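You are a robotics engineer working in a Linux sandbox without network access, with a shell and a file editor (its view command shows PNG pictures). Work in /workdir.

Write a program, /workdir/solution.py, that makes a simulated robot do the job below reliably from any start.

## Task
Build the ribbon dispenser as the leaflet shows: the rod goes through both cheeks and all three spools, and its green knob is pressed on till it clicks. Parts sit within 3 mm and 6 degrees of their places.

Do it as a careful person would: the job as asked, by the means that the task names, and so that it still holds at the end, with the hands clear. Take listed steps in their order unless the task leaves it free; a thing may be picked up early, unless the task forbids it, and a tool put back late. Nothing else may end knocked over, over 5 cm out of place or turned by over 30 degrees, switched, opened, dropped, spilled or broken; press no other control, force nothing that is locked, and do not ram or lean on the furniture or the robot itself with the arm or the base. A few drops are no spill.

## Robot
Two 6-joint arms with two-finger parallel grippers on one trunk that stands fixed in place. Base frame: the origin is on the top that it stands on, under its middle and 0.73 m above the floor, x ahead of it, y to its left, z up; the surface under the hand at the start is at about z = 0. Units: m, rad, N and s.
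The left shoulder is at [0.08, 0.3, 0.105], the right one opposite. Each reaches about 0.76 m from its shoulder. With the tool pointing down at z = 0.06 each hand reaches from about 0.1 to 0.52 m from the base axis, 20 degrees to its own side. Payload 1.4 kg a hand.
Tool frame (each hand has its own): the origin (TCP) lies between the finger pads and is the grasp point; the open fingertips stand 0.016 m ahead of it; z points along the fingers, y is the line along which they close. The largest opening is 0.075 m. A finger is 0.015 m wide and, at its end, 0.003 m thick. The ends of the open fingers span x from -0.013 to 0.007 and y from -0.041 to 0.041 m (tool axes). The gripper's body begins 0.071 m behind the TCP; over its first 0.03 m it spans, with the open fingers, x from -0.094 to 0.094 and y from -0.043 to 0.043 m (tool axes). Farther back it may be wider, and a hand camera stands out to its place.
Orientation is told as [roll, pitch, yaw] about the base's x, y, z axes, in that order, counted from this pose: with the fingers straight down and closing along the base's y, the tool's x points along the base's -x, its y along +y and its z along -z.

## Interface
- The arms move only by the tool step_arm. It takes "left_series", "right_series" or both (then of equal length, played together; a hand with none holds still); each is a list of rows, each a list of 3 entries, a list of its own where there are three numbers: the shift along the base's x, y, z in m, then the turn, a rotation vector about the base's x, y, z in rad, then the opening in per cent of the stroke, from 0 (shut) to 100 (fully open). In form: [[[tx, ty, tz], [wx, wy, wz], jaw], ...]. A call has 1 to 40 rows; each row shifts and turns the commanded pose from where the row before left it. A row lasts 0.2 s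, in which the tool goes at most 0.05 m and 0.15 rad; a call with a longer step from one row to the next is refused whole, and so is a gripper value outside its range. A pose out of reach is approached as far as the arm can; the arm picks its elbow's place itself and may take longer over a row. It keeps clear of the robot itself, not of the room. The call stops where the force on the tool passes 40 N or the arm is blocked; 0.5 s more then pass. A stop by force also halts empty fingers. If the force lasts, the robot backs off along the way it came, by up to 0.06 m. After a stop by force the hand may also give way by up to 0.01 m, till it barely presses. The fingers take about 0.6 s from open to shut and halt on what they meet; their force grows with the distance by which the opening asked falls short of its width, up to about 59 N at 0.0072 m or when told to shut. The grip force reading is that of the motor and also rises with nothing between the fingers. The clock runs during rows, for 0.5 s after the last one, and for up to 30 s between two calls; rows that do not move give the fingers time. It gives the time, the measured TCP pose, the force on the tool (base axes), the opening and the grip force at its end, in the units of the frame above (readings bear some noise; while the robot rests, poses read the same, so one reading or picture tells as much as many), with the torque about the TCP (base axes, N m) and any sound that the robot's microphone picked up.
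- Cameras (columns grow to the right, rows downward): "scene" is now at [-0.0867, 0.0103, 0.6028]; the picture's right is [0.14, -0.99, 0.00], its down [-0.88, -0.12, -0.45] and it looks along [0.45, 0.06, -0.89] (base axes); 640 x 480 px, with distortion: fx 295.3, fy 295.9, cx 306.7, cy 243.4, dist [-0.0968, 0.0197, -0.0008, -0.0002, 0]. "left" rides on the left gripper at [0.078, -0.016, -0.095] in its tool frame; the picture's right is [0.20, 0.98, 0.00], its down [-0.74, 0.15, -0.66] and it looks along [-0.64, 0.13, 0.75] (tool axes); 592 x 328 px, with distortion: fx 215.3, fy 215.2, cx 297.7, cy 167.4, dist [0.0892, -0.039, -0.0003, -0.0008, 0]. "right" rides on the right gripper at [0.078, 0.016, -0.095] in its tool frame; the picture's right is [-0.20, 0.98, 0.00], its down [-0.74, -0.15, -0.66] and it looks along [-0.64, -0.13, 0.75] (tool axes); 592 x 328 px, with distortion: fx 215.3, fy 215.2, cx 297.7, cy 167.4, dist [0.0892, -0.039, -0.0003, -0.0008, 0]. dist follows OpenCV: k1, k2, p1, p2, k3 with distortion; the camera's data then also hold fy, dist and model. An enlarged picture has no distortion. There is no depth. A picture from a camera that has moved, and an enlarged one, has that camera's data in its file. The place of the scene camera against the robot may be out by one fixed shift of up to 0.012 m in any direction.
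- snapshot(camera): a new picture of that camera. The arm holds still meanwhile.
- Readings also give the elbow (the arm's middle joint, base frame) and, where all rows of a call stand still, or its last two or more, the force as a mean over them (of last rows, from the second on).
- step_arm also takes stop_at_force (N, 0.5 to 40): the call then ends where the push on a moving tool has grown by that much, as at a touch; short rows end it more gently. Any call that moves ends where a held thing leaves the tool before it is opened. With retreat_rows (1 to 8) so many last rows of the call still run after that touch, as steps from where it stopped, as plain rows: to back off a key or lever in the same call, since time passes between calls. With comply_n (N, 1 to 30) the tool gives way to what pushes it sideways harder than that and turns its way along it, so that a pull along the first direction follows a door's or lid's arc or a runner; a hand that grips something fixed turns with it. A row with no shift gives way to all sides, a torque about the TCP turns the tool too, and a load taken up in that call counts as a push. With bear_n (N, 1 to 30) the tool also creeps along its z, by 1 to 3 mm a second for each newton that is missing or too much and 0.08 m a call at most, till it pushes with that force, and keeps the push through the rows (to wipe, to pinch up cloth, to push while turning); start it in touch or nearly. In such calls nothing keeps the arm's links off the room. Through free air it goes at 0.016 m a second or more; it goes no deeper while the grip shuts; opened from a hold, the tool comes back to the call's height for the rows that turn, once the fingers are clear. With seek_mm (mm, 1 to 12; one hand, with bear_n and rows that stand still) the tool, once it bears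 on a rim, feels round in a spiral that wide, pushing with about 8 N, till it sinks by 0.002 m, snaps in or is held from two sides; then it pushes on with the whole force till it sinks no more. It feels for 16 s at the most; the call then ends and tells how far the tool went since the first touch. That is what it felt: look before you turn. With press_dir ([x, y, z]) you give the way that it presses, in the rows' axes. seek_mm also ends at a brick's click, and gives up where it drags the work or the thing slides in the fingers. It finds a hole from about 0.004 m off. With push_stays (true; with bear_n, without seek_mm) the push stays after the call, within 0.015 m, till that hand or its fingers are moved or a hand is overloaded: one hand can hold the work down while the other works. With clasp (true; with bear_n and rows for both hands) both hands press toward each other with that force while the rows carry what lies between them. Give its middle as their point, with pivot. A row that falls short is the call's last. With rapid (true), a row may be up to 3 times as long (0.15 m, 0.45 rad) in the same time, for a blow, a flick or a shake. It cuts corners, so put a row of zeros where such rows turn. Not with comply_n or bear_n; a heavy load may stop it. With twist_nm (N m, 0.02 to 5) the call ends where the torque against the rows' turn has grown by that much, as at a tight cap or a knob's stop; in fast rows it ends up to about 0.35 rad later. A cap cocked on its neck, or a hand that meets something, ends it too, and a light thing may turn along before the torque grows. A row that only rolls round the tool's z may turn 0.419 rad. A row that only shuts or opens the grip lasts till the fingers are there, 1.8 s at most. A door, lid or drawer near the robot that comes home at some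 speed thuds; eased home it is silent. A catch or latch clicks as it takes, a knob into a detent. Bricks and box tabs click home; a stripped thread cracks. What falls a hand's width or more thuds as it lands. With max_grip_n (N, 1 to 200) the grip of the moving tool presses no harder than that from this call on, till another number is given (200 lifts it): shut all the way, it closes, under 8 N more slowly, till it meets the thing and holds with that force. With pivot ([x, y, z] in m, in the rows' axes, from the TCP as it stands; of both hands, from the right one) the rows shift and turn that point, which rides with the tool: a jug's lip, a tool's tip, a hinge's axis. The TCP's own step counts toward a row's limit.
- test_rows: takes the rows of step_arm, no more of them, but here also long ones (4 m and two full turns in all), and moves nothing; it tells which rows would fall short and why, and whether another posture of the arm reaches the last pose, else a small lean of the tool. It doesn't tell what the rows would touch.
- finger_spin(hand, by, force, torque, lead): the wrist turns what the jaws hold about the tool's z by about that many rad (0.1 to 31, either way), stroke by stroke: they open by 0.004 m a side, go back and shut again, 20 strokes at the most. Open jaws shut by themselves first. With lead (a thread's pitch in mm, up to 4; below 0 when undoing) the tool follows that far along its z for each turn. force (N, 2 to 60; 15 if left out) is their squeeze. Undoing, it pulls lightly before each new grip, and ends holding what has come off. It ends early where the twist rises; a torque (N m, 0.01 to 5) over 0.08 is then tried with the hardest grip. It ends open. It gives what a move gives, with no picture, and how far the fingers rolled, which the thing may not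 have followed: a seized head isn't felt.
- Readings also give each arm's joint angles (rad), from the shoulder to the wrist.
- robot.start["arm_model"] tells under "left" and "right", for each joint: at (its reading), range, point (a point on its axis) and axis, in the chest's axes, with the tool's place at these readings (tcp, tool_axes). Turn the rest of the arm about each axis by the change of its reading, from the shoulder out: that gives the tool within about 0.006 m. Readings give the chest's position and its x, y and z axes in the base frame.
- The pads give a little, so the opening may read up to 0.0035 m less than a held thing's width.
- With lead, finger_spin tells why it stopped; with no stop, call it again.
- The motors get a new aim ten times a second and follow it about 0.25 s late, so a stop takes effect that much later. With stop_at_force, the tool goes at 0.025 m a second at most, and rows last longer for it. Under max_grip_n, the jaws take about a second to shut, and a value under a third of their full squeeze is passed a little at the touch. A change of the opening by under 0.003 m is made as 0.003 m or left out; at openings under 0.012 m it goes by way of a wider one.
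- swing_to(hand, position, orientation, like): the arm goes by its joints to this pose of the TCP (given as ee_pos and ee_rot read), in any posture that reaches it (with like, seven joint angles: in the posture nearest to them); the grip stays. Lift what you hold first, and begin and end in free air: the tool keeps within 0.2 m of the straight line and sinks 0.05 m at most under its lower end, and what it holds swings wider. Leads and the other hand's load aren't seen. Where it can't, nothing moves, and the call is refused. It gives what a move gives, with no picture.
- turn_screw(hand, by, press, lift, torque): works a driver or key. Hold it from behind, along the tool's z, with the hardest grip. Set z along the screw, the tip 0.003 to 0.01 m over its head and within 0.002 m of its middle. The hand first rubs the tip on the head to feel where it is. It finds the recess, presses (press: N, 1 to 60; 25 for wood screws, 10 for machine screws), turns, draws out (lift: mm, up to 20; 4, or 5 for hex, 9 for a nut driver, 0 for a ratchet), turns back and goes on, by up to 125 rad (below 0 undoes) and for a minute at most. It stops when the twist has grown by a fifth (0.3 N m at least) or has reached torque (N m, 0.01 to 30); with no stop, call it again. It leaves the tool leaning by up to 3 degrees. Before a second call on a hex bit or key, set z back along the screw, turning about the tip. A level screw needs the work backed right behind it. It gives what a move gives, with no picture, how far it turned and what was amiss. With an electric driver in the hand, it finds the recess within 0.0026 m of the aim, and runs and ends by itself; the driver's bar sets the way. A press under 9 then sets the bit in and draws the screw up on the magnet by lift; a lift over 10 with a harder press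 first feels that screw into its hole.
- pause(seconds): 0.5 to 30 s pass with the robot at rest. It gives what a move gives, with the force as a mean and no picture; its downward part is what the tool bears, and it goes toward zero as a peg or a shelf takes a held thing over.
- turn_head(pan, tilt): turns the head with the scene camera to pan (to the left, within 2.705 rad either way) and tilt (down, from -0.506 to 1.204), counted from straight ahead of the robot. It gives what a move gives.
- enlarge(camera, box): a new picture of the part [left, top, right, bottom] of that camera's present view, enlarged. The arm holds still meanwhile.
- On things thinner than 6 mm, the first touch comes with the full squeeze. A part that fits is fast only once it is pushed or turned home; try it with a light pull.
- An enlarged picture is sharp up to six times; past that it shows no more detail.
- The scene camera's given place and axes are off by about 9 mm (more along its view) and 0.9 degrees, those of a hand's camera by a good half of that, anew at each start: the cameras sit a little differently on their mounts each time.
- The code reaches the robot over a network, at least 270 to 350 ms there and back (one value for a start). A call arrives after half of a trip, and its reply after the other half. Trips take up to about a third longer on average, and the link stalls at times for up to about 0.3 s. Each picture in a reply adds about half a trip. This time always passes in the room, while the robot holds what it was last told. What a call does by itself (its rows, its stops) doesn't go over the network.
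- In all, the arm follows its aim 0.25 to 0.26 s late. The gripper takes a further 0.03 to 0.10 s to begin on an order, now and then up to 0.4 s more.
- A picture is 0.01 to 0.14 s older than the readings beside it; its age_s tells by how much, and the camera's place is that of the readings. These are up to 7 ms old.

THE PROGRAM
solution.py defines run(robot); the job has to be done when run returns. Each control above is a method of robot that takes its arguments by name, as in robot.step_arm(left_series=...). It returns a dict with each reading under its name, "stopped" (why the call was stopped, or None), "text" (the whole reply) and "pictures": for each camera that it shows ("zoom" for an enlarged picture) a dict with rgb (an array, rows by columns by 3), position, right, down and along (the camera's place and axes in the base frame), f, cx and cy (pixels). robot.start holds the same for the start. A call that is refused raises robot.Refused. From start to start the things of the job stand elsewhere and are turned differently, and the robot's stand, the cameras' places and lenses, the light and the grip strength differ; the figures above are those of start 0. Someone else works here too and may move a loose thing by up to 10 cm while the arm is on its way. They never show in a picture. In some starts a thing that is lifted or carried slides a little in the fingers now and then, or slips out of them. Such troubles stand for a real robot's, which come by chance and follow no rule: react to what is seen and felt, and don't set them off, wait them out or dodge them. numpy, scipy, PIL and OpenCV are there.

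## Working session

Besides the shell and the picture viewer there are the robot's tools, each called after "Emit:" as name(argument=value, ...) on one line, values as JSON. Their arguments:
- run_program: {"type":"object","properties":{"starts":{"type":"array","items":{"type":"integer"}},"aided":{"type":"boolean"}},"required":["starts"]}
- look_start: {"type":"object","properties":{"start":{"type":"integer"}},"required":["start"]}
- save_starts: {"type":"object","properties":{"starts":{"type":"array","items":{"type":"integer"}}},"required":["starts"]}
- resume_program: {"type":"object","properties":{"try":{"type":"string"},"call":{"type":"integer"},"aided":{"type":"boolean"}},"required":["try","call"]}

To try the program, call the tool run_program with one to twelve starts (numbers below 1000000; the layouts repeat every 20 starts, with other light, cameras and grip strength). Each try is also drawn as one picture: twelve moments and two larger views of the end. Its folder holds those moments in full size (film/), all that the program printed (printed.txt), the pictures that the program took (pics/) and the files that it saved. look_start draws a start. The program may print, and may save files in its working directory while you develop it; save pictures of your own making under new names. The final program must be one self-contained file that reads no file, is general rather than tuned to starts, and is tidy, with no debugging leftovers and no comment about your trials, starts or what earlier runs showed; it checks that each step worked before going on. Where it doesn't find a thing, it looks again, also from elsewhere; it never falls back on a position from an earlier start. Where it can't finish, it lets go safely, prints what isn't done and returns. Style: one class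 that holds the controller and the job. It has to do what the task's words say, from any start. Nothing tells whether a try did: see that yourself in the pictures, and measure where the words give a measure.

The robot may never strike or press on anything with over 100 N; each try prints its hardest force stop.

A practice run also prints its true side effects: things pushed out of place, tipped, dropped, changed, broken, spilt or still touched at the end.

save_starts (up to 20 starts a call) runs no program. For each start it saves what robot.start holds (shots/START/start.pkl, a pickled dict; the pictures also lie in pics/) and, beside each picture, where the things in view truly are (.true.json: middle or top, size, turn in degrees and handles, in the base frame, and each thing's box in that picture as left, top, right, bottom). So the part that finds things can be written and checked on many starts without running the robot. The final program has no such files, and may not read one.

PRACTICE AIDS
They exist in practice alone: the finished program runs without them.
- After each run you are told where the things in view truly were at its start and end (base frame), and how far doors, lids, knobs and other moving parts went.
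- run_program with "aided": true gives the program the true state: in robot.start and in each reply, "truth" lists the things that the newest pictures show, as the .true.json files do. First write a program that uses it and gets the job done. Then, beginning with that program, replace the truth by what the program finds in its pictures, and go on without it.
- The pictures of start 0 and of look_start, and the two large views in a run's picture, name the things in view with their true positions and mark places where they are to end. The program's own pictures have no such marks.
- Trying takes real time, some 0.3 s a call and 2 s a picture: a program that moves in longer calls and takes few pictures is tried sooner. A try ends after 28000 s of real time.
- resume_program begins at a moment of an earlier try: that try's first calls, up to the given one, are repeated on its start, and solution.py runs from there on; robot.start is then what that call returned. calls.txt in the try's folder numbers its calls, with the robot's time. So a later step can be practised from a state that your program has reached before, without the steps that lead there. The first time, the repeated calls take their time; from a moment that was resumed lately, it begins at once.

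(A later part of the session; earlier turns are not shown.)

```bash
cd /workdir && diff -r src bak/src_run054 && echo same; python3 dev/build.py final && awk 'length>120' solution.py | wc -l; grep -c '^class ' solution.py; grep -n 'note(\|checkpoint(\|truth\|open(\|pickle\|imwrite\|\.save' solution.py; wc solution.py; cp solution.py bak/final_ctx14_a.py; python3 -c "import ast;ast.parse(open('solution.py').read())"; python3 -m pyflakes solution.py 2>&1 | head; free -m
```

```text
same
2145 lines
0
1
  2145  14044 115675 solution.py
python3.13: No module named pyflakes
               total        used        free      shared  buff/cache   available
Mem:            3984         497        2420          13        1362        3487
Swap:              0           0           0
```

```bash
cd /workdir && sed -n 1,60p solution.py; grep -n '#' solution.py | head -80
```

```text
"""Builds the ribbon dispenser: two cheeks and three spools into the base, the rod through them, the knob on its tip.

The arms' readings are too coarse for the fits of these parts. So shapes of the parts are fitted to the edges in the
pictures, which gives the poses of the parts, of each hand and of what it holds, and every move goes by those poses.
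"""

from types import SimpleNamespace

import cv2
import numpy as np
from scipy.spatial import ConvexHull
from scipy.spatial.transform import Rotation

MM = 1e-3
DEG = np.pi / 180
X, Y, Z = np.eye(3)
DOWN = np.diag([-1.0, 1.0, -1.0])


# ---------------------------------------------------------------- poses

def rot(vector):
    return Rotation.from_rotvec(vector).as_matrix()


def rotvec(matrix):
    return Rotation.from_matrix(matrix).as_rotvec()


def frame(position=(0, 0, 0), axes=None):
    pose = np.eye(4)
    pose[:3, 3] = position
    if axes is not None:
        pose[:3, :3] = axes
    return pose


def inverse(pose):
    return frame(-pose[:3, :3].T @ pose[:3, 3], pose[:3, :3].T)


def apply(pose, points):
    return np.asarray(points, float) @ pose[:3, :3].T + pose[:3, 3]


def nudge(pose, twist):
    """Shifts a pose and turns it about its own origin, both in the world's axes."""
    return frame(pose[:3, 3] + twist[:3], rot(twist[3:]) @ pose[:3, :3])


def twist_to(pose, goal):
    return np.r_[goal[:3, 3] - pose[:3, 3], rotvec(goal[:3, :3] @ pose[:3, :3].T)]


def distance(pose, other):
    return float(np.linalg.norm(pose[:3, 3] - other[:3, 3]))


def unit(vector):
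    return vector / np.maximum(np.linalg.norm(vector, axis=-1, keepdims=True), 1e-12)
20:# ---------------------------------------------------------------- poses
81:# ---------------------------------------------------------------- shapes
82:# A shape is a few convex solids and points along the edges that a camera may see. Sizes are in mm.
142:# Every part has its x axis along the rod, pointing from the knob's end to the black head's end.
150:ROD = 163.0 * MM     # from the middle of the head to the tip
151:SPOOLS = {"red": (30, -34), "yellow": (24, 6), "blue": (18, 40)}     # width and middle of the bay
253:# ---------------------------------------------------------------- pictures
355:# ---------------------------------------------------------------- fitting shapes to pictures
356:# A body (part, hand or camera) rides on a parent or stands in the world. Its slack says how far it may be from
357:# where it is expected, along and about its own axes.
598:# ---------------------------------------------------------------- finding things on the table
818:# ---------------------------------------------------------------- arms
824:STIFFNESS = np.array([80, 80, 80, 10, 10, 10])     # of the joints, N m / rad
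901:# ---------------------------------------------------------------- where parts wait and where they go
925:BARRED_ZONES = np.array([0.11, 0.15, 0.15])     # no hand gets nearer to the head's pole or to the two shoulders
926:# For a search: the arm's swing to its own side, its reach, the hand's yaw, and whether the scene camera looks too.
929:HOLES = ((75, 63), (54, 42), (23, 11), (-14, -26), (-57, -69))     # the rod's tip before and behind each (mm)
1077:# ---------------------------------------------------------------- the robot at work
1079:SETBACKS = (RuntimeError, ValueError, IndexError, cv2.error)     # a step failed, or a picture gave nothing to fit
1106:    # ------------------------------------------------------------ readings and motion
1233:    # ------------------------------------------------------------ looking
1480:    # ------------------------------------------------------------ handling parts
1640:    # ------------------------------------------------------------ the job
2065:    # ------------------------------------------------------------ setbacks
```

Emit:
run_program(starts=[272,273,274,275,276,277,278,279,280,281])

```text
start 272: the program ran to its end; ended at 653 s after 381 calls; force stops 0; side effects: none; picture: runs/055_start272/film.png
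truly, at the start (base frame, m): dispenser base middle [0.254, 0.055, 0.018], turned 64.0 degrees; red ribbon spool middle [0.395, 0.176, 0.036], turned 86.0 degrees; yellow ribbon spool middle [0.404, 0.291, 0.036], turned 86.0 degrees; blue ribbon spool middle [0.4, 0.236, 0.036], turned 86.0 degrees; dispenser cheek middle [0.261, 0.217, 0.037], turned 26.0 degrees; dispenser cheek middle [0.308, 0.239, 0.037], turned 26.0 degrees; dispenser rod middle [0.318, -0.201, 0.023], turned -97.0 degrees; end knob middle [0.284, -0.12, 0.022], turned 86.0 degrees; spool rest middle [0.399, 0.232, 0.009], turned -94.0 degrees; letter l type block middle [0.386, 0.414, 0.012], turned -84.0 degrees; slotted rack middle [0.285, 0.228, 0.008], turned -64.0 degrees; lock wedge middle [0.296, 0.424, 0.011], turned -86.0 degrees; rod rest middle [0.294, -0.193, 0.012], turned -101.0 degrees; letter a type block middle [0.373, 0.486, 0.012], turned -80.0 degrees; letter t type block middle [0.293, 0.495, 0.012], turned -105.0 degrees; dispenser leaflet middle [0.588, 0.099, 0.133], turned -99.0 degrees
truly, at the end (base frame, m): dispenser base middle [0.22, 0.022, 0.018], turned -90.0 degrees; red ribbon spool middle [0.22, 0.056, 0.048], turned -180.0 degrees; yellow ribbon spool middle [0.22, 0.016, 0.048], turned -180.0 degrees; blue ribbon spool middle [0.22, -0.018, 0.048], turned 0.0 degrees; dispenser cheek middle [0.22, -0.044, 0.04], turned 90.0 degrees; dispenser cheek middle [0.22, 0.088, 0.04], turned 90.0 degrees; dispenser rod middle [0.22, 0.016, 0.048], turned 0.0 degrees; end knob middle [0.22, 0.104, 0.048], turned 0.0 degrees; lock wedge middle [0.296, 0.424, 0.011], turned -86.0 degrees; letter t type block middle [0.293, 0.495, 0.012], turned -105.0 degrees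; letter l type block middle [0.386, 0.414, 0.012], turned -84.0 degrees; letter a type block middle [0.373, 0.486, 0.012], turned -80.0 degrees; slotted rack middle [0.284, 0.228, 0.008], turned -64.0 degrees; rod rest middle [0.294, -0.194, 0.012], turned -101.0 degrees; spool rest middle [0.399, 0.232, 0.009], turned -94.0 degrees; letter u type block middle [0.433, 0.58, 0.012], turned -166.0 degrees
The dispenser is built.

start 273: the program ran to its end; ended at 708 s after 437 calls; force stops 0; side effects: none; picture: runs/055_start273/film.png
truly, at the start (base frame, m): dispenser base middle [0.158, 0.051, 0.018], turned 136.0 degrees; red ribbon spool middle [0.421, -0.032, 0.036], turned 78.0 degrees; yellow ribbon spool middle [0.444, 0.082, 0.036], turned 78.0 degrees; blue ribbon spool middle [0.433, 0.027, 0.036], turned 78.0 degrees; dispenser cheek middle [0.28, 0.103, 0.037], turned 5.0 degrees; dispenser cheek middle [0.331, 0.108, 0.037], turned 5.0 degrees; dispenser rod middle [0.394, -0.374, 0.023], turned -103.0 degrees; end knob middle [0.368, -0.29, 0.022], turned 80.0 degrees; letter l type block middle [0.364, 0.257, 0.012], turned -75.0 degrees; letter a type block middle [0.34, 0.326, 0.012], turned -71.0 degrees; rod rest middle [0.371, -0.364, 0.012], turned -106.0 degrees; lock wedge middle [0.275, 0.252, 0.011], turned -77.0 degrees; letter u type block middle [0.385, 0.428, 0.012], turned -157.0 degrees; letter t type block middle [0.261, 0.321, 0.012], turned -96.0 degrees; slotted rack middle [0.305, 0.106, 0.008], turned -85.0 degrees; letter h type block middle [0.384, 0.518, 0.012], turned -93.0 degrees
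truly, at the end (base frame, m): dispenser base middle [0.2, 0.022, 0.018], turned -90.0 degrees; red ribbon spool middle [0.2, 0.056, 0.048], turned 180.0 degrees; yellow ribbon spool middle [0.2, 0.016, 0.048], turned 180.0 degrees; blue ribbon spool middle [0.2, -0.018, 0.048], turned 180.0 degrees; dispenser cheek middle [0.2, -0.044, 0.04], turned 90.0 degrees; dispenser cheek middle [0.2, 0.088, 0.04], turned 90.0 degrees; dispenser rod middle [0.2, 0.015, 0.048], turned 180.0 degrees; end knob middle [0.2, 0.103, 0.048], turned 180.0 degrees; letter t type block middle [0.261, 0.321, 0.012], turned -96.0 degrees; letter a type block middle [0.34, 0.326, 0.012], turned -71.0 degrees; lock wedge middle [0.275, 0.252, 0.011], turned -77.0 degrees; rod rest middle [0.371, -0.364, 0.012], turned -106.0 degrees; letter u type block middle [0.385, 0.428, 0.012], turned -157.0 degrees; letter h type block middle [0.384, 0.518, 0.012], turned -93.0 degrees; letter l type block middle [0.364, 0.257, 0.012], turned -75.0 degrees; slotted rack middle [0.306, 0.106, 0.008], turned -85.0 degrees
The dispenser is built.

start 274: the program ran to its end; ended at 776 s after 475 calls; force stops 0; side effects: none; picture: runs/055_start274/film.png
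truly, at the start (base frame, m): dispenser base middle [0.133, -0.03, 0.018], turned 105.0 degrees; red ribbon spool middle [0.331, 0.109, 0.036], turned 82.0 degrees; yellow ribbon spool middle [0.346, 0.224, 0.036], turned 82.0 degrees; blue ribbon spool middle [0.339, 0.169, 0.036], turned 82.0 degrees; dispenser cheek middle [0.133, 0.202, 0.037], turned -29.0 degrees; dispenser cheek middle [0.179, 0.177, 0.037], turned -29.0 degrees; dispenser rod middle [0.284, -0.299, 0.023], turned -73.0 degrees; end knob middle [0.219, -0.239, 0.022], turned 110.0 degrees; letter l type block middle [0.295, 0.326, 0.012], turned -75.0 degrees; spool rest middle [0.338, 0.165, 0.009], turned -98.0 degrees; rod rest middle [0.259, -0.302, 0.012], turned -76.0 degrees; letter a type block middle [0.271, 0.395, 0.012], turned -71.0 degrees; lock wedge middle [0.205, 0.321, 0.011], turned -77.0 degrees; letter u type block middle [0.316, 0.497, 0.012], turned -157.0 degrees; dispenser leaflet middle [0.546, -0.081, 0.133], turned -91.0 degrees; slotted rack middle [0.156, 0.189, 0.008], turned -119.0 degrees
truly, at the end (base frame, m): dispenser base middle [0.223, 0.005, 0.018], turned -90.0 degrees; red ribbon spool middle [0.223, 0.039, 0.048], turned -3.0 degrees; yellow ribbon spool middle [0.223, -0.001, 0.048], turned -163.0 degrees; blue ribbon spool middle [0.223, -0.035, 0.048], turned 0.0 degrees; dispenser cheek middle [0.223, 0.07, 0.04], turned 90.0 degrees; dispenser cheek middle [0.224, -0.061, 0.04], turned 90.0 degrees; dispenser rod middle [0.223, 0.0, 0.048], turned -180.0 degrees; end knob middle [0.223, 0.088, 0.048], turned -180.0 degrees; letter t type block middle [0.191, 0.39, 0.012], turned -96.0 degrees; letter a type block middle [0.271, 0.395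, 0.012], turned -71.0 degrees; lock wedge middle [0.205, 0.321, 0.011], turned -77.0 degrees; letter l type block middle [0.295, 0.326, 0.012], turned -75.0 degrees; rod rest middle [0.26, -0.302, 0.012], turned -76.0 degrees; letter u type block middle [0.316, 0.497, 0.012], turned -157.0 degrees; letter h type block middle [0.316, 0.587, 0.012], turned -93.0 degrees; slotted rack middle [0.174, 0.169, 0.008], turned -119.0 degrees
The dispenser is built.

start 275: the program ran to its end; ended at 785 s after 462 calls; force stops 0; side effects: none; picture: runs/055_start275/film.png
truly, at the start (base frame, m): dispenser base middle [0.216, -0.05, 0.018], turned -116.0 degrees; red ribbon spool middle [0.398, 0.049, 0.036], turned 85.0 degrees; yellow ribbon spool middle [0.409, 0.164, 0.036], turned 85.0 degrees; blue ribbon spool middle [0.404, 0.109, 0.036], turned 85.0 degrees; dispenser cheek middle [0.136, 0.191, 0.037], turned -25.0 degrees; dispenser cheek middle [0.183, 0.169, 0.037], turned -25.0 degrees; dispenser rod middle [0.394, -0.136, 0.023], turned -96.0 degrees; end knob middle [0.359, -0.056, 0.022], turned 87.0 degrees; letter l type block middle [0.324, 0.352, 0.012], turned -82.0 degrees; letter a type block middle [0.309, 0.423, 0.012], turned -78.0 degrees; lock wedge middle [0.234, 0.358, 0.011], turned -84.0 degrees; rod rest middle [0.37, -0.129, 0.012], turned -100.0 degrees; spool rest middle [0.403, 0.105, 0.009], turned -95.0 degrees; letter u type block middle [0.365, 0.519, 0.012], turned -164.0 degrees; dispenser leaflet middle [0.55, -0.064, 0.133], turned -94.0 degrees; slotted rack middle [0.16, 0.18, 0.008], turned -115.0 degrees
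truly, at the end (base frame, m): dispenser base middle [0.221, 0.003, 0.018], turned -90.0 degrees; red ribbon spool middle [0.22, 0.037, 0.048], turned -180.0 degrees; yellow ribbon spool middle [0.221, -0.002, 0.048], turned -180.0 degrees; blue ribbon spool middle [0.221, -0.036, 0.048], turned -2.0 degrees; dispenser cheek middle [0.22, 0.069, 0.04], turned 90.0 degrees; dispenser cheek middle [0.221, -0.062, 0.04], turned 90.0 degrees; dispenser rod middle [0.221, -0.002, 0.048], turned -180.0 degrees; end knob middle [0.22, 0.086, 0.048], turned 1.0 degrees; letter t type block middle [0.229, 0.428, 0.012], turned -103.0 degrees; lock wedge middle [0.234, 0.358, 0.011], turned -84.0 degrees; letter a type block middle [0.309, 0.423, 0.012], turned -78.0 degrees; letter l type block middle [0.324, 0.352, 0.012], turned -82.0 degrees; letter u type block middle [0.365, 0.519, 0.012], turned -164.0 degrees; slotted rack middle [0.171, 0.159, 0.008], turned -114.0 degrees; letter h type block middle [0.376, 0.609, 0.012], turned -100.0 degrees; rod rest middle [0.372, -0.129, 0.012], turned -100.0 degrees
Setback: the yellow has left the hand.
The dispenser is built.

start 276: the program ran to its end; ended at 760 s after 437 calls; force stops 0; side effects: none; picture: runs/055_start276/film.png
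truly, at the start (base frame, m): dispenser base middle [0.251, 0.034, 0.018], turned 92.0 degrees; red ribbon spool middle [0.425, 0.065, 0.036], turned 103.0 degrees; yellow ribbon spool middle [0.398, 0.178, 0.036], turned 103.0 degrees; blue ribbon spool middle [0.411, 0.124, 0.036], turned 103.0 degrees; dispenser cheek middle [0.238, 0.193, 0.037], turned 18.0 degrees; dispenser cheek middle [0.287, 0.209, 0.037], turned 18.0 degrees; dispenser rod middle [0.446, -0.113, 0.023], turned -80.0 degrees; end knob middle [0.389, -0.046, 0.022], turned 103.0 degrees; letter l type block middle [0.359, 0.367, 0.012], turned -75.0 degrees; lock wedge middle [0.269, 0.363, 0.011], turned -77.0 degrees; letter a type block middle [0.335, 0.436, 0.012], turned -71.0 degrees; slotted rack middle [0.263, 0.201, 0.008], turned -72.0 degrees; spool rest middle [0.412, 0.12, 0.009], turned -77.0 degrees; letter t type block middle [0.255, 0.432, 0.012], turned -96.0 degrees; rod rest middle [0.421, -0.113, 0.012], turned -83.0 degrees; letter u type block middle [0.381, 0.538, 0.012], turned -157.0 degrees
truly, at the end (base frame, m): dispenser base middle [0.223, 0.017, 0.018], turned -91.0 degrees; red ribbon spool middle [0.223, 0.051, 0.048], turned 179.0 degrees; yellow ribbon spool middle [0.223, 0.011, 0.048], turned -36.0 degrees; blue ribbon spool middle [0.222, -0.023, 0.048], turned 179.0 degrees; dispenser cheek middle [0.222, -0.049, 0.04], turned 89.0 degrees; dispenser cheek middle [0.224, 0.083, 0.04], turned 89.0 degrees; dispenser rod middle [0.223, 0.011, 0.048], turned 179.0 degrees; end knob middle [0.224, 0.099, 0.048], turned 179.0 degrees; letter t type block middle [0.255, 0.432, 0.012], turned -96.0 degrees; lock wedge middle [0.269, 0.363, 0.011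], turned -77.0 degrees; letter a type block middle [0.335, 0.436, 0.012], turned -71.0 degrees; letter l type block middle [0.359, 0.367, 0.012], turned -75.0 degrees; letter u type block middle [0.381, 0.538, 0.012], turned -157.0 degrees; slotted rack middle [0.263, 0.201, 0.008], turned -72.0 degrees; letter h type block middle [0.381, 0.628, 0.012], turned -93.0 degrees; spool rest middle [0.412, 0.12, 0.009], turned -77.0 degrees
Setback: the red has left the hand.
The dispenser is built.

start 277: the program ran to its end; ended at 1027 s after 601 calls; force stops 0; side effects: none; picture: runs/055_start277/film.png
truly, at the start (base frame, m): dispenser base middle [0.194, -0.047, 0.018], turned 149.0 degrees; red ribbon spool middle [0.41, 0.089, 0.036], turned 84.0 degrees; yellow ribbon spool middle [0.423, 0.204, 0.036], turned 84.0 degrees; blue ribbon spool middle [0.417, 0.149, 0.036], turned 84.0 degrees; dispenser cheek middle [0.172, 0.18, 0.037], turned 23.0 degrees; dispenser cheek middle [0.22, 0.2, 0.037], turned 23.0 degrees; dispenser rod middle [0.324, -0.315, 0.023], turned -77.0 degrees; end knob middle [0.264, -0.251, 0.022], turned 106.0 degrees; letter l type block middle [0.386, 0.299, 0.012], turned -82.0 degrees; letter a type block middle [0.371, 0.371, 0.012], turned -78.0 degrees; lock wedge middle [0.297, 0.305, 0.011], turned -84.0 degrees; rod rest middle [0.299, -0.316, 0.012], turned -81.0 degrees; letter t type block middle [0.291, 0.376, 0.012], turned -103.0 degrees; spool rest middle [0.416, 0.145, 0.009], turned -96.0 degrees; letter u type block middle [0.427, 0.467, 0.012], turned -164.0 degrees; dispenser leaflet middle [0.585, -0.135, 0.133], turned -98.0 degrees
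truly, at the end (base frame, m): dispenser base middle [0.226, 0.029, 0.018], turned -92.0 degrees; red ribbon spool middle [0.227, 0.063, 0.048], turned 178.0 degrees; yellow ribbon spool middle [0.225, 0.024, 0.048], turned 178.0 degrees; blue ribbon spool middle [0.224, -0.011, 0.048], turned 178.0 degrees; dispenser cheek middle [0.224, -0.037, 0.04], turned 88.0 degrees; dispenser cheek middle [0.228, 0.095, 0.04], turned 88.0 degrees; dispenser rod middle [0.226, 0.023, 0.048], turned 178.0 degrees; end knob middle [0.229, 0.11, 0.048], turned -2.0 degrees; letter t type block middle [0.291, 0.376, 0.012], turned -103.0 degrees; lock wedge middle [0.297, 0.305, 0.011], turned -84.0 degrees; rod rest middle [0.301, -0.316, 0.012], turned -81.0 degrees; letter a type block middle [0.371, 0.371, 0.012], turned -78.0 degrees; letter l type block middle [0.386, 0.299, 0.012], turned -82.0 degrees; slotted rack middle [0.196, 0.19, 0.008], turned -67.0 degrees; letter u type block middle [0.427, 0.467, 0.012], turned -164.0 degrees; letter h type block middle [0.438, 0.557, 0.012], turned -100.0 degrees
Setback: the left hand did not get to its place.
Setback: the left hand did not get to its place.
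Setback: the left hand did not get to its place.
The dispenser is built.

start 278: the program ran to its end; ended at 686 s after 393 calls; force stops 0; side effects: none; picture: runs/055_start278/film.png
truly, at the start (base frame, m): dispenser base middle [0.266, 0.023, 0.018], turned -3.0 degrees; red ribbon spool middle [0.349, 0.167, 0.036], turned 78.0 degrees; yellow ribbon spool middle [0.373, 0.281, 0.036], turned 78.0 degrees; blue ribbon spool middle [0.362, 0.226, 0.036], turned 78.0 degrees; dispenser cheek middle [0.179, 0.238, 0.037], turned -33.0 degrees; dispenser cheek middle [0.223, 0.21, 0.037], turned -33.0 degrees; dispenser rod middle [0.26, -0.179, 0.023], turned -68.0 degrees; end knob middle [0.191, -0.125, 0.022], turned 115.0 degrees; spool rest middle [0.361, 0.222, 0.009], turned -102.0 degrees; letter l type block middle [0.309, 0.39, 0.012], turned -84.0 degrees; rod rest middle [0.236, -0.184, 0.012], turned -72.0 degrees; letter a type block middle [0.296, 0.462, 0.012], turned -80.0 degrees; slotted rack middle [0.201, 0.224, 0.008], turned -123.0 degrees; dispenser leaflet middle [0.491, -0.1, 0.133], turned -95.0 degrees; letter u type block middle [0.356, 0.556, 0.012], turned -166.0 degrees; letter h type block middle [0.37, 0.645, 0.012], turned -102.0 degrees
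truly, at the end (base frame, m): dispenser base middle [0.219, 0.025, 0.018], turned -90.0 degrees; red ribbon spool middle [0.219, 0.06, 0.048], turned -84.0 degrees; yellow ribbon spool middle [0.219, 0.019, 0.048], turned -87.0 degrees; blue ribbon spool middle [0.219, -0.015, 0.048], turned -3.0 degrees; dispenser cheek middle [0.219, 0.091, 0.04], turned -90.0 degrees; dispenser cheek middle [0.219, -0.041, 0.04], turned -90.0 degrees; dispenser rod middle [0.219, 0.02, 0.048], turned 180.0 degrees; end knob middle [0.219, 0.108, 0.048], turned 180.0 degrees; lock wedge middle [0.22, 0.399, 0.011], turned -86.0 degrees; letter t type block middle [0.217, 0.47, 0.012], turned -105.0 degrees; letter l type block middle [0.309, 0.39, 0.012], turned -84.0 degrees; letter a type block middle [0.296, 0.462, 0.012], turned -80.0 degrees; slotted rack middle [0.223, 0.211, 0.008], turned -123.0 degrees; letter u type block middle [0.356, 0.556, 0.012], turned -166.0 degrees; rod rest middle [0.236, -0.184, 0.012], turned -72.0 degrees; spool rest middle [0.361, 0.222, 0.009], turned -102.0 degrees
The dispenser is built.

start 279: the program ran to its end; ended at 716 s after 408 calls; force stops 0; side effects: none; picture: runs/055_start279/film.png
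truly, at the start (base frame, m): dispenser base middle [0.235, -0.037, 0.018], turned 85.0 degrees; red ribbon spool middle [0.387, 0.098, 0.036], turned 76.0 degrees; yellow ribbon spool middle [0.415, 0.21, 0.036], turned 76.0 degrees; blue ribbon spool middle [0.401, 0.156, 0.036], turned 76.0 degrees; dispenser cheek middle [0.245, 0.217, 0.037], turned 9.0 degrees; dispenser cheek middle [0.296, 0.225, 0.037], turned 9.0 degrees; dispenser rod middle [0.412, -0.199, 0.023], turned -94.0 degrees; end knob middle [0.374, -0.12, 0.022], turned 89.0 degrees; letter l type block middle [0.368, 0.325, 0.012], turned -80.0 degrees; letter a type block middle [0.351, 0.395, 0.012], turned -76.0 degrees; rod rest middle [0.388, -0.193, 0.012], turned -98.0 degrees; lock wedge middle [0.278, 0.328, 0.011], turned -82.0 degrees; spool rest middle [0.4, 0.152, 0.009], turned -104.0 degrees; slotted rack middle [0.271, 0.221, 0.008], turned -81.0 degrees; letter t type block middle [0.271, 0.399, 0.012], turned -101.0 degrees; letter u type block middle [0.405, 0.493, 0.012], turned -162.0 degrees
truly, at the end (base frame, m): dispenser base middle [0.221, 0.023, 0.018], turned -90.0 degrees; red ribbon spool middle [0.221, 0.057, 0.048], turned 180.0 degrees; yellow ribbon spool middle [0.221, 0.018, 0.048], turned 180.0 degrees; blue ribbon spool middle [0.221, -0.016, 0.048], turned -134.0 degrees; dispenser cheek middle [0.221, -0.043, 0.04], turned 90.0 degrees; dispenser cheek middle [0.221, 0.089, 0.04], turned 90.0 degrees; dispenser rod middle [0.221, 0.018, 0.048], turned 180.0 degrees; end knob middle [0.221, 0.106, 0.048], turned 1.0 degrees; letter t type block middle [0.271, 0.399, 0.012], turned -101.0 degrees; lock wedge middle [0.278, 0.328, 0.011], turned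 -82.0 degrees; letter a type block middle [0.351, 0.395, 0.012], turned -76.0 degrees; letter l type block middle [0.368, 0.325, 0.012], turned -80.0 degrees; slotted rack middle [0.269, 0.221, 0.008], turned -80.0 degrees; letter u type block middle [0.405, 0.493, 0.012], turned -162.0 degrees; letter h type block middle [0.414, 0.583, 0.012], turned -98.0 degrees; rod rest middle [0.389, -0.193, 0.012], turned -98.0 degrees
The dispenser is built.

start 280: the program ran to its end; ended at 812 s after 492 calls; force stops 0; side effects: none; picture: runs/055_start280/film.png
truly, at the start (base frame, m): dispenser base middle [0.227, -0.079, 0.018], turned 2.0 degrees; red ribbon spool middle [0.356, 0.065, 0.036], turned 90.0 degrees; yellow ribbon spool middle [0.357, 0.181, 0.036], turned 90.0 degrees; blue ribbon spool middle [0.357, 0.125, 0.036], turned 90.0 degrees; dispenser cheek middle [0.073, 0.086, 0.037], turned 31.0 degrees; dispenser cheek middle [0.117, 0.113, 0.037], turned 31.0 degrees; dispenser rod middle [0.279, -0.241, 0.023], turned -53.0 degrees; end knob middle [0.198, -0.208, 0.022], turned 130.0 degrees; letter l type block middle [0.27, 0.269, 0.012], turned -75.0 degrees; letter a type block middle [0.247, 0.338, 0.012], turned -71.0 degrees; dispenser leaflet middle [0.531, -0.163, 0.133], turned -88.0 degrees; rod rest middle [0.257, -0.253, 0.012], turned -56.0 degrees; letter u type block middle [0.292, 0.44, 0.012], turned -157.0 degrees; spool rest middle [0.357, 0.121, 0.009], turned -90.0 degrees; lock wedge middle [0.18, 0.265, 0.011], turned -77.0 degrees; letter t type block middle [0.167, 0.334, 0.012], turned -96.0 degrees
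truly, at the end (base frame, m): dispenser base middle [0.221, 0.022, 0.018], turned -90.0 degrees; red ribbon spool middle [0.22, 0.056, 0.048], turned -180.0 degrees; yellow ribbon spool middle [0.221, 0.017, 0.048], turned -180.0 degrees; blue ribbon spool middle [0.221, -0.018, 0.048], turned 0.0 degrees; dispenser cheek middle [0.221, -0.044, 0.04], turned -90.0 degrees; dispenser cheek middle [0.22, 0.089, 0.04], turned 90.0 degrees; dispenser rod middle [0.221, 0.017, 0.048], turned 0.0 degrees; end knob middle [0.221, 0.105, 0.048], turned 1.0 degrees; letter a type block middle [0.247, 0.338, 0.012], turned -71.0 degrees; letter t type block middle [0.167, 0.334, 0.012], turned -96.0 degrees; letter u type block middle [0.292, 0.44, 0.012], turned -157.0 degrees; lock wedge middle [0.18, 0.265, 0.011], turned -77.0 degrees; letter l type block middle [0.27, 0.269, 0.012], turned -75.0 degrees; letter h type block middle [0.293, 0.53, 0.012], turned -93.0 degrees; rod rest middle [0.257, -0.252, 0.012], turned -57.0 degrees; type leaflet middle [0.506, 0.559, 0.133], turned -87.0 degrees
Setback: the yellow has left the hand.
Setback: the rod has left the hand.
The dispenser is built.

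start 281: the program ran to its end; ended at 629 s after 383 calls; force stops 0; side effects: none; picture: runs/055_start281/film.png
truly, at the start (base frame, m): dispenser base middle [0.187, 0.053, 0.018], turned -168.0 degrees; red ribbon spool middle [0.363, 0.119, 0.036], turned 82.0 degrees; yellow ribbon spool middle [0.38, 0.234, 0.036], turned 82.0 degrees; blue ribbon spool middle [0.372, 0.179, 0.036], turned 82.0 degrees; dispenser cheek middle [0.241, 0.211, 0.037], turned 33.0 degrees; dispenser cheek middle [0.284, 0.239, 0.037], turned 33.0 degrees; dispenser rod middle [0.385, -0.131, 0.023], turned -106.0 degrees; end knob middle [0.364, -0.046, 0.022], turned 77.0 degrees; spool rest middle [0.371, 0.175, 0.009], turned -98.0 degrees; slotted rack middle [0.263, 0.225, 0.008], turned -57.0 degrees; letter l type block middle [0.386, 0.463, 0.012], turned -84.0 degrees; rod rest middle [0.363, -0.12, 0.012], turned -110.0 degrees; lock wedge middle [0.296, 0.472, 0.011], turned -86.0 degrees; letter a type block middle [0.372, 0.535, 0.012], turned -80.0 degrees; letter t type block middle [0.293, 0.542, 0.012], turned -105.0 degrees; dispenser leaflet middle [0.593, 0.059, 0.133], turned -95.0 degrees
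truly, at the end (base frame, m): dispenser base middle [0.223, 0.017, 0.018], turned -90.0 degrees; red ribbon spool middle [0.223, 0.051, 0.048], turned -160.0 degrees; yellow ribbon spool middle [0.223, 0.011, 0.048], turned 6.0 degrees; blue ribbon spool middle [0.223, -0.024, 0.048], turned 0.0 degrees; dispenser cheek middle [0.223, -0.049, 0.04], turned 90.0 degrees; dispenser cheek middle [0.223, 0.083, 0.04], turned 90.0 degrees; dispenser rod middle [0.223, 0.012, 0.048], turned 180.0 degrees; end knob middle [0.223, 0.1, 0.048], turned 0.0 degrees; lock wedge middle [0.296, 0.472, 0.011], turned -86.0 degrees; letter t type block middle [0.293, 0.542, 0.012], turned -105.0 degrees; letter l type block middle [0.386, 0.463, 0.012], turned -84.0 degrees; slotted rack middle [0.262, 0.225, 0.008], turned -57.0 degrees; letter a type block middle [0.372, 0.535, 0.012], turned -80.0 degrees; spool rest middle [0.371, 0.174, 0.009], turned -98.0 degrees; letter u type block middle [0.432, 0.629, 0.012], turned -166.0 degrees; rod rest middle [0.363, -0.12, 0.012], turned -110.0 degrees
The dispenser is built.
```

View /workdir/runs/055_start277/film.png

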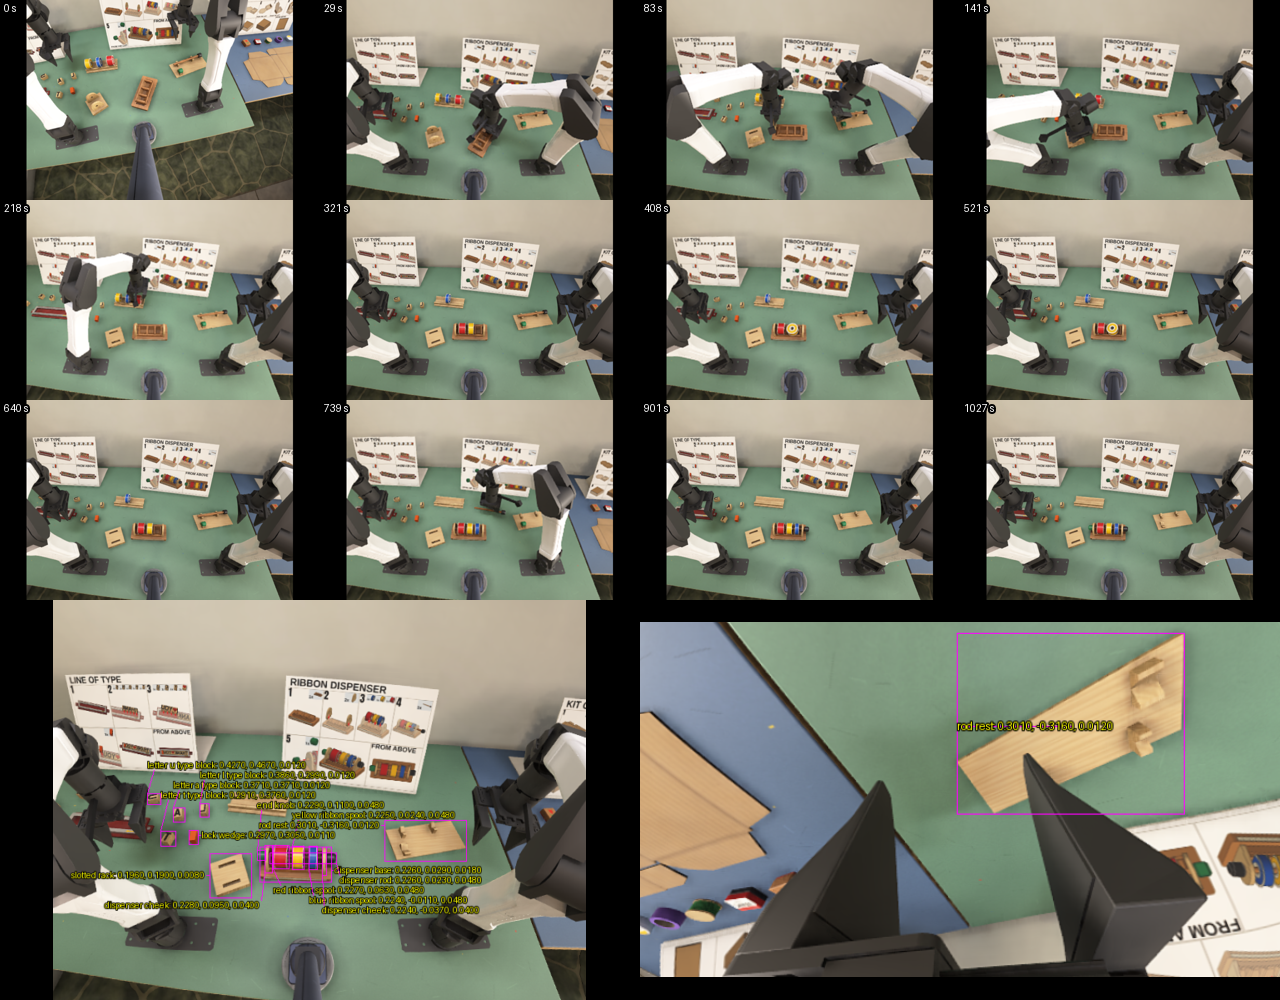

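View /workdir/runs/055_start280/film.png

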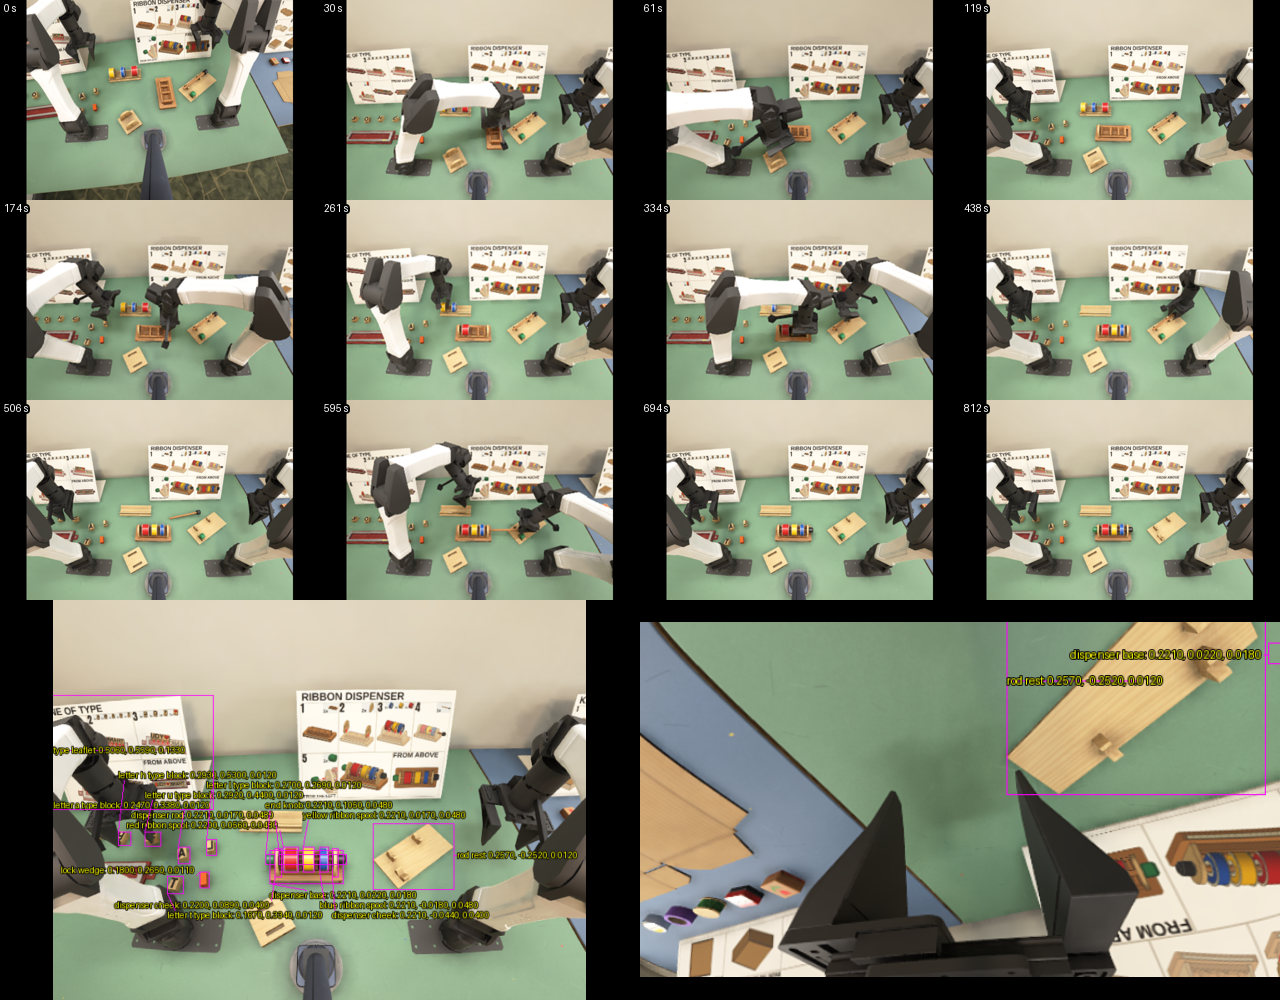

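```bash
cd /workdir; grep -n "did not get to its place" -B32 -A6 solution.py | sed -n 1,90p; ls runs/055_start277; head -c 1500 runs/055_start277/calls.txt; for d in runs/055_*; do echo $d $(grep -ci click $d/calls.txt); done
```

```text
1513-                    cost, first = self.easiest(hand, name, starts, grip, opening, room * MM)
1514-                    if cost < np.inf:
1515-                        shut = apply(starts[first] @ grip.pose, self.bulk(hand, grip.width))
1516-                        cost += extra + grip.cost + 1.5 * ramp(clearance(shut, self.apart_from(name)), 2 * MM, -MM)
1517-                        ways.append(SimpleNamespace(cost=cost, hand=hand, grip=grip, opening=opening,
1518-                                                    start=starts[first], turn=inverse(start) @ starts[first]))
1519-                        break
1520-        return ways
1521-
1522-    def best_carry(self, name, takes, goal, sway=0.0):
1523-        """Of these ways to take a part, the easiest one that also brings it to this pose, if there is one."""
1524-        goals, carries = equivalents(name, goal), []
1525-        for take in takes:
1526-            cost, last = self.easiest(take.hand, name, goals, take.grip, take.grip.width + 0.005, -MM / 2)
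1527-            if cost < np.inf:
1528-                carries.append(SimpleNamespace(**{**vars(take), "cost": take.cost + 2 * cost, "goal": goals[last]}))
1529-        for carry in sorted(carries, key=lambda carry: carry.cost):
1530-            first, last = carry.start @ carry.grip.pose, carry.goal @ carry.grip.pose
1531-            if not self.meets_body(carry.hand, first) and not self.meets_body(carry.hand, last, sway):
1532-                return carry
1533-        return None
1534-
1535-    def holds(self, hand):
1536-        gripper, force = self.hands[hand], self.reading[hand + "_grasp_force"]
1537-        return gripper.load is not None and self.gap(hand) > 0.4 * gripper.grip.width and force > 5
1538-
1539-    def go(self, hand, path, pace=0.03, **options):
1540-        """Moves a hand and makes sure that it got there with its load."""
1541-        arrived = self.move({hand: path}, pace, **options)
1542-        if self.hands[hand].load is not None and not self.holds(hand):
1543-            raise RuntimeError(f"the {self.hands[hand].load.name} has left the hand")
1544-        if not arrived or path and distance(self.hands[hand].local, path[-1]) > 0.02:
1545:            raise RuntimeError(f"the {hand} hand did not get to its place")
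1546-
1547-    def settle(self, hand, pose, shake=0.014):
1548-        """Brings a hand to rest and learns how far from its command it hangs."""
1549-        self.go(hand, [pose], 0.006, shake=shake)
1550-        sag = np.clip(twist_to(self.hands[hand].command, self.read_pose(hand)), -MOST_SAG, MOST_SAG)
1551-        self.hands[hand].sag += (0.6 if shake else 0.45) * (sag - self.hands[hand].sag)
calls.txt
film
film.png
pics
printed.txt
solution.py
1 1.6 s turn_head
2 4.5 s step_arm
3 4.9 s snapshot
4 5.8 s enlarge
5 6.2 s enlarge
6 6.7 s enlarge
7 7.6 s enlarge
8 8.7 s snapshot
9 9.3 s enlarge
10 10.5 s snapshot
11 11.2 s enlarge
12 12.6 s snapshot
13 13.3 s enlarge
14 14.8 s snapshot
15 15.4 s enlarge
16 17.1 s snapshot
17 17.8 s test_rows
18 22.2 s step_arm
19 24.2 s step_arm
20 24.6 s enlarge
21 25.1 s enlarge
22 29.0 s step_arm
23 29.4 s enlarge
24 31.9 s step_arm
25 33.6 s step_arm
26 40.8 s step_arm
27 42.9 s step_arm
28 44.1 s step_arm
29 45.3 s step_arm
30 47.0 s step_arm
31 51.3 s step_arm
32 51.6 s enlarge
33 52.5 s enlarge
34 53.6 s enlarge
35 54.6 s enlarge
36 55.7 s snapshot
37 56.5 s test_rows
38 56.9 s test_rows
39 60.2 s step_arm
40 62.3 s step_arm
41 62.7 s enlarge
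42 63.1 s enlarge
43 67.5 s step_arm
44 67.9 s enlarge
45 70.5 s step_arm
46 72.4 s step_arm
47 74.2 s step_arm
48 78.1 s step_arm
49 83.0 s step_arm
50 85.1 s step_arm
51 85.4 s enlarge
52 85.9 s enlarge
53 86.3 s enlarge
54 90.2 s step_arm
55 94.7 s step_arm
56 98.5 s step_arm
57 102.4 s step_arm
58 109.2 s step_arm
59 110.2 s step_arm
60 110.5 s enlarge
61 111.1 s enlarge
62 111.5 s enlarge
63 114.1 s step_arm
64 115.2 s step_arm
65 116.9 s step_arm
66 121.8 s step_arm
67 122.1 s enlarge
68 123.0 s enlarge
69 124.2 s enlarge
70 125.2 s enlarge
71 126.3 s snapshot
72 127.0 s test_rows
73 127.4 s test_rows
74 130.9 s step_arm
75 133.0 s step_arm
76 133.4 s enlarge
77 133.9 s enlarge
78 137.9 s step_arm
79 138.2 s enlarge
80 140.9 s step_armruns/055_start272 0
runs/055_start273 0
runs/055_start274 0
runs/055_start275 0
runs/055_start276 0
runs/055_start277 0
runs/055_start278 0
runs/055_start279 0
runs/055_start280 0
runs/055_start281 0
```

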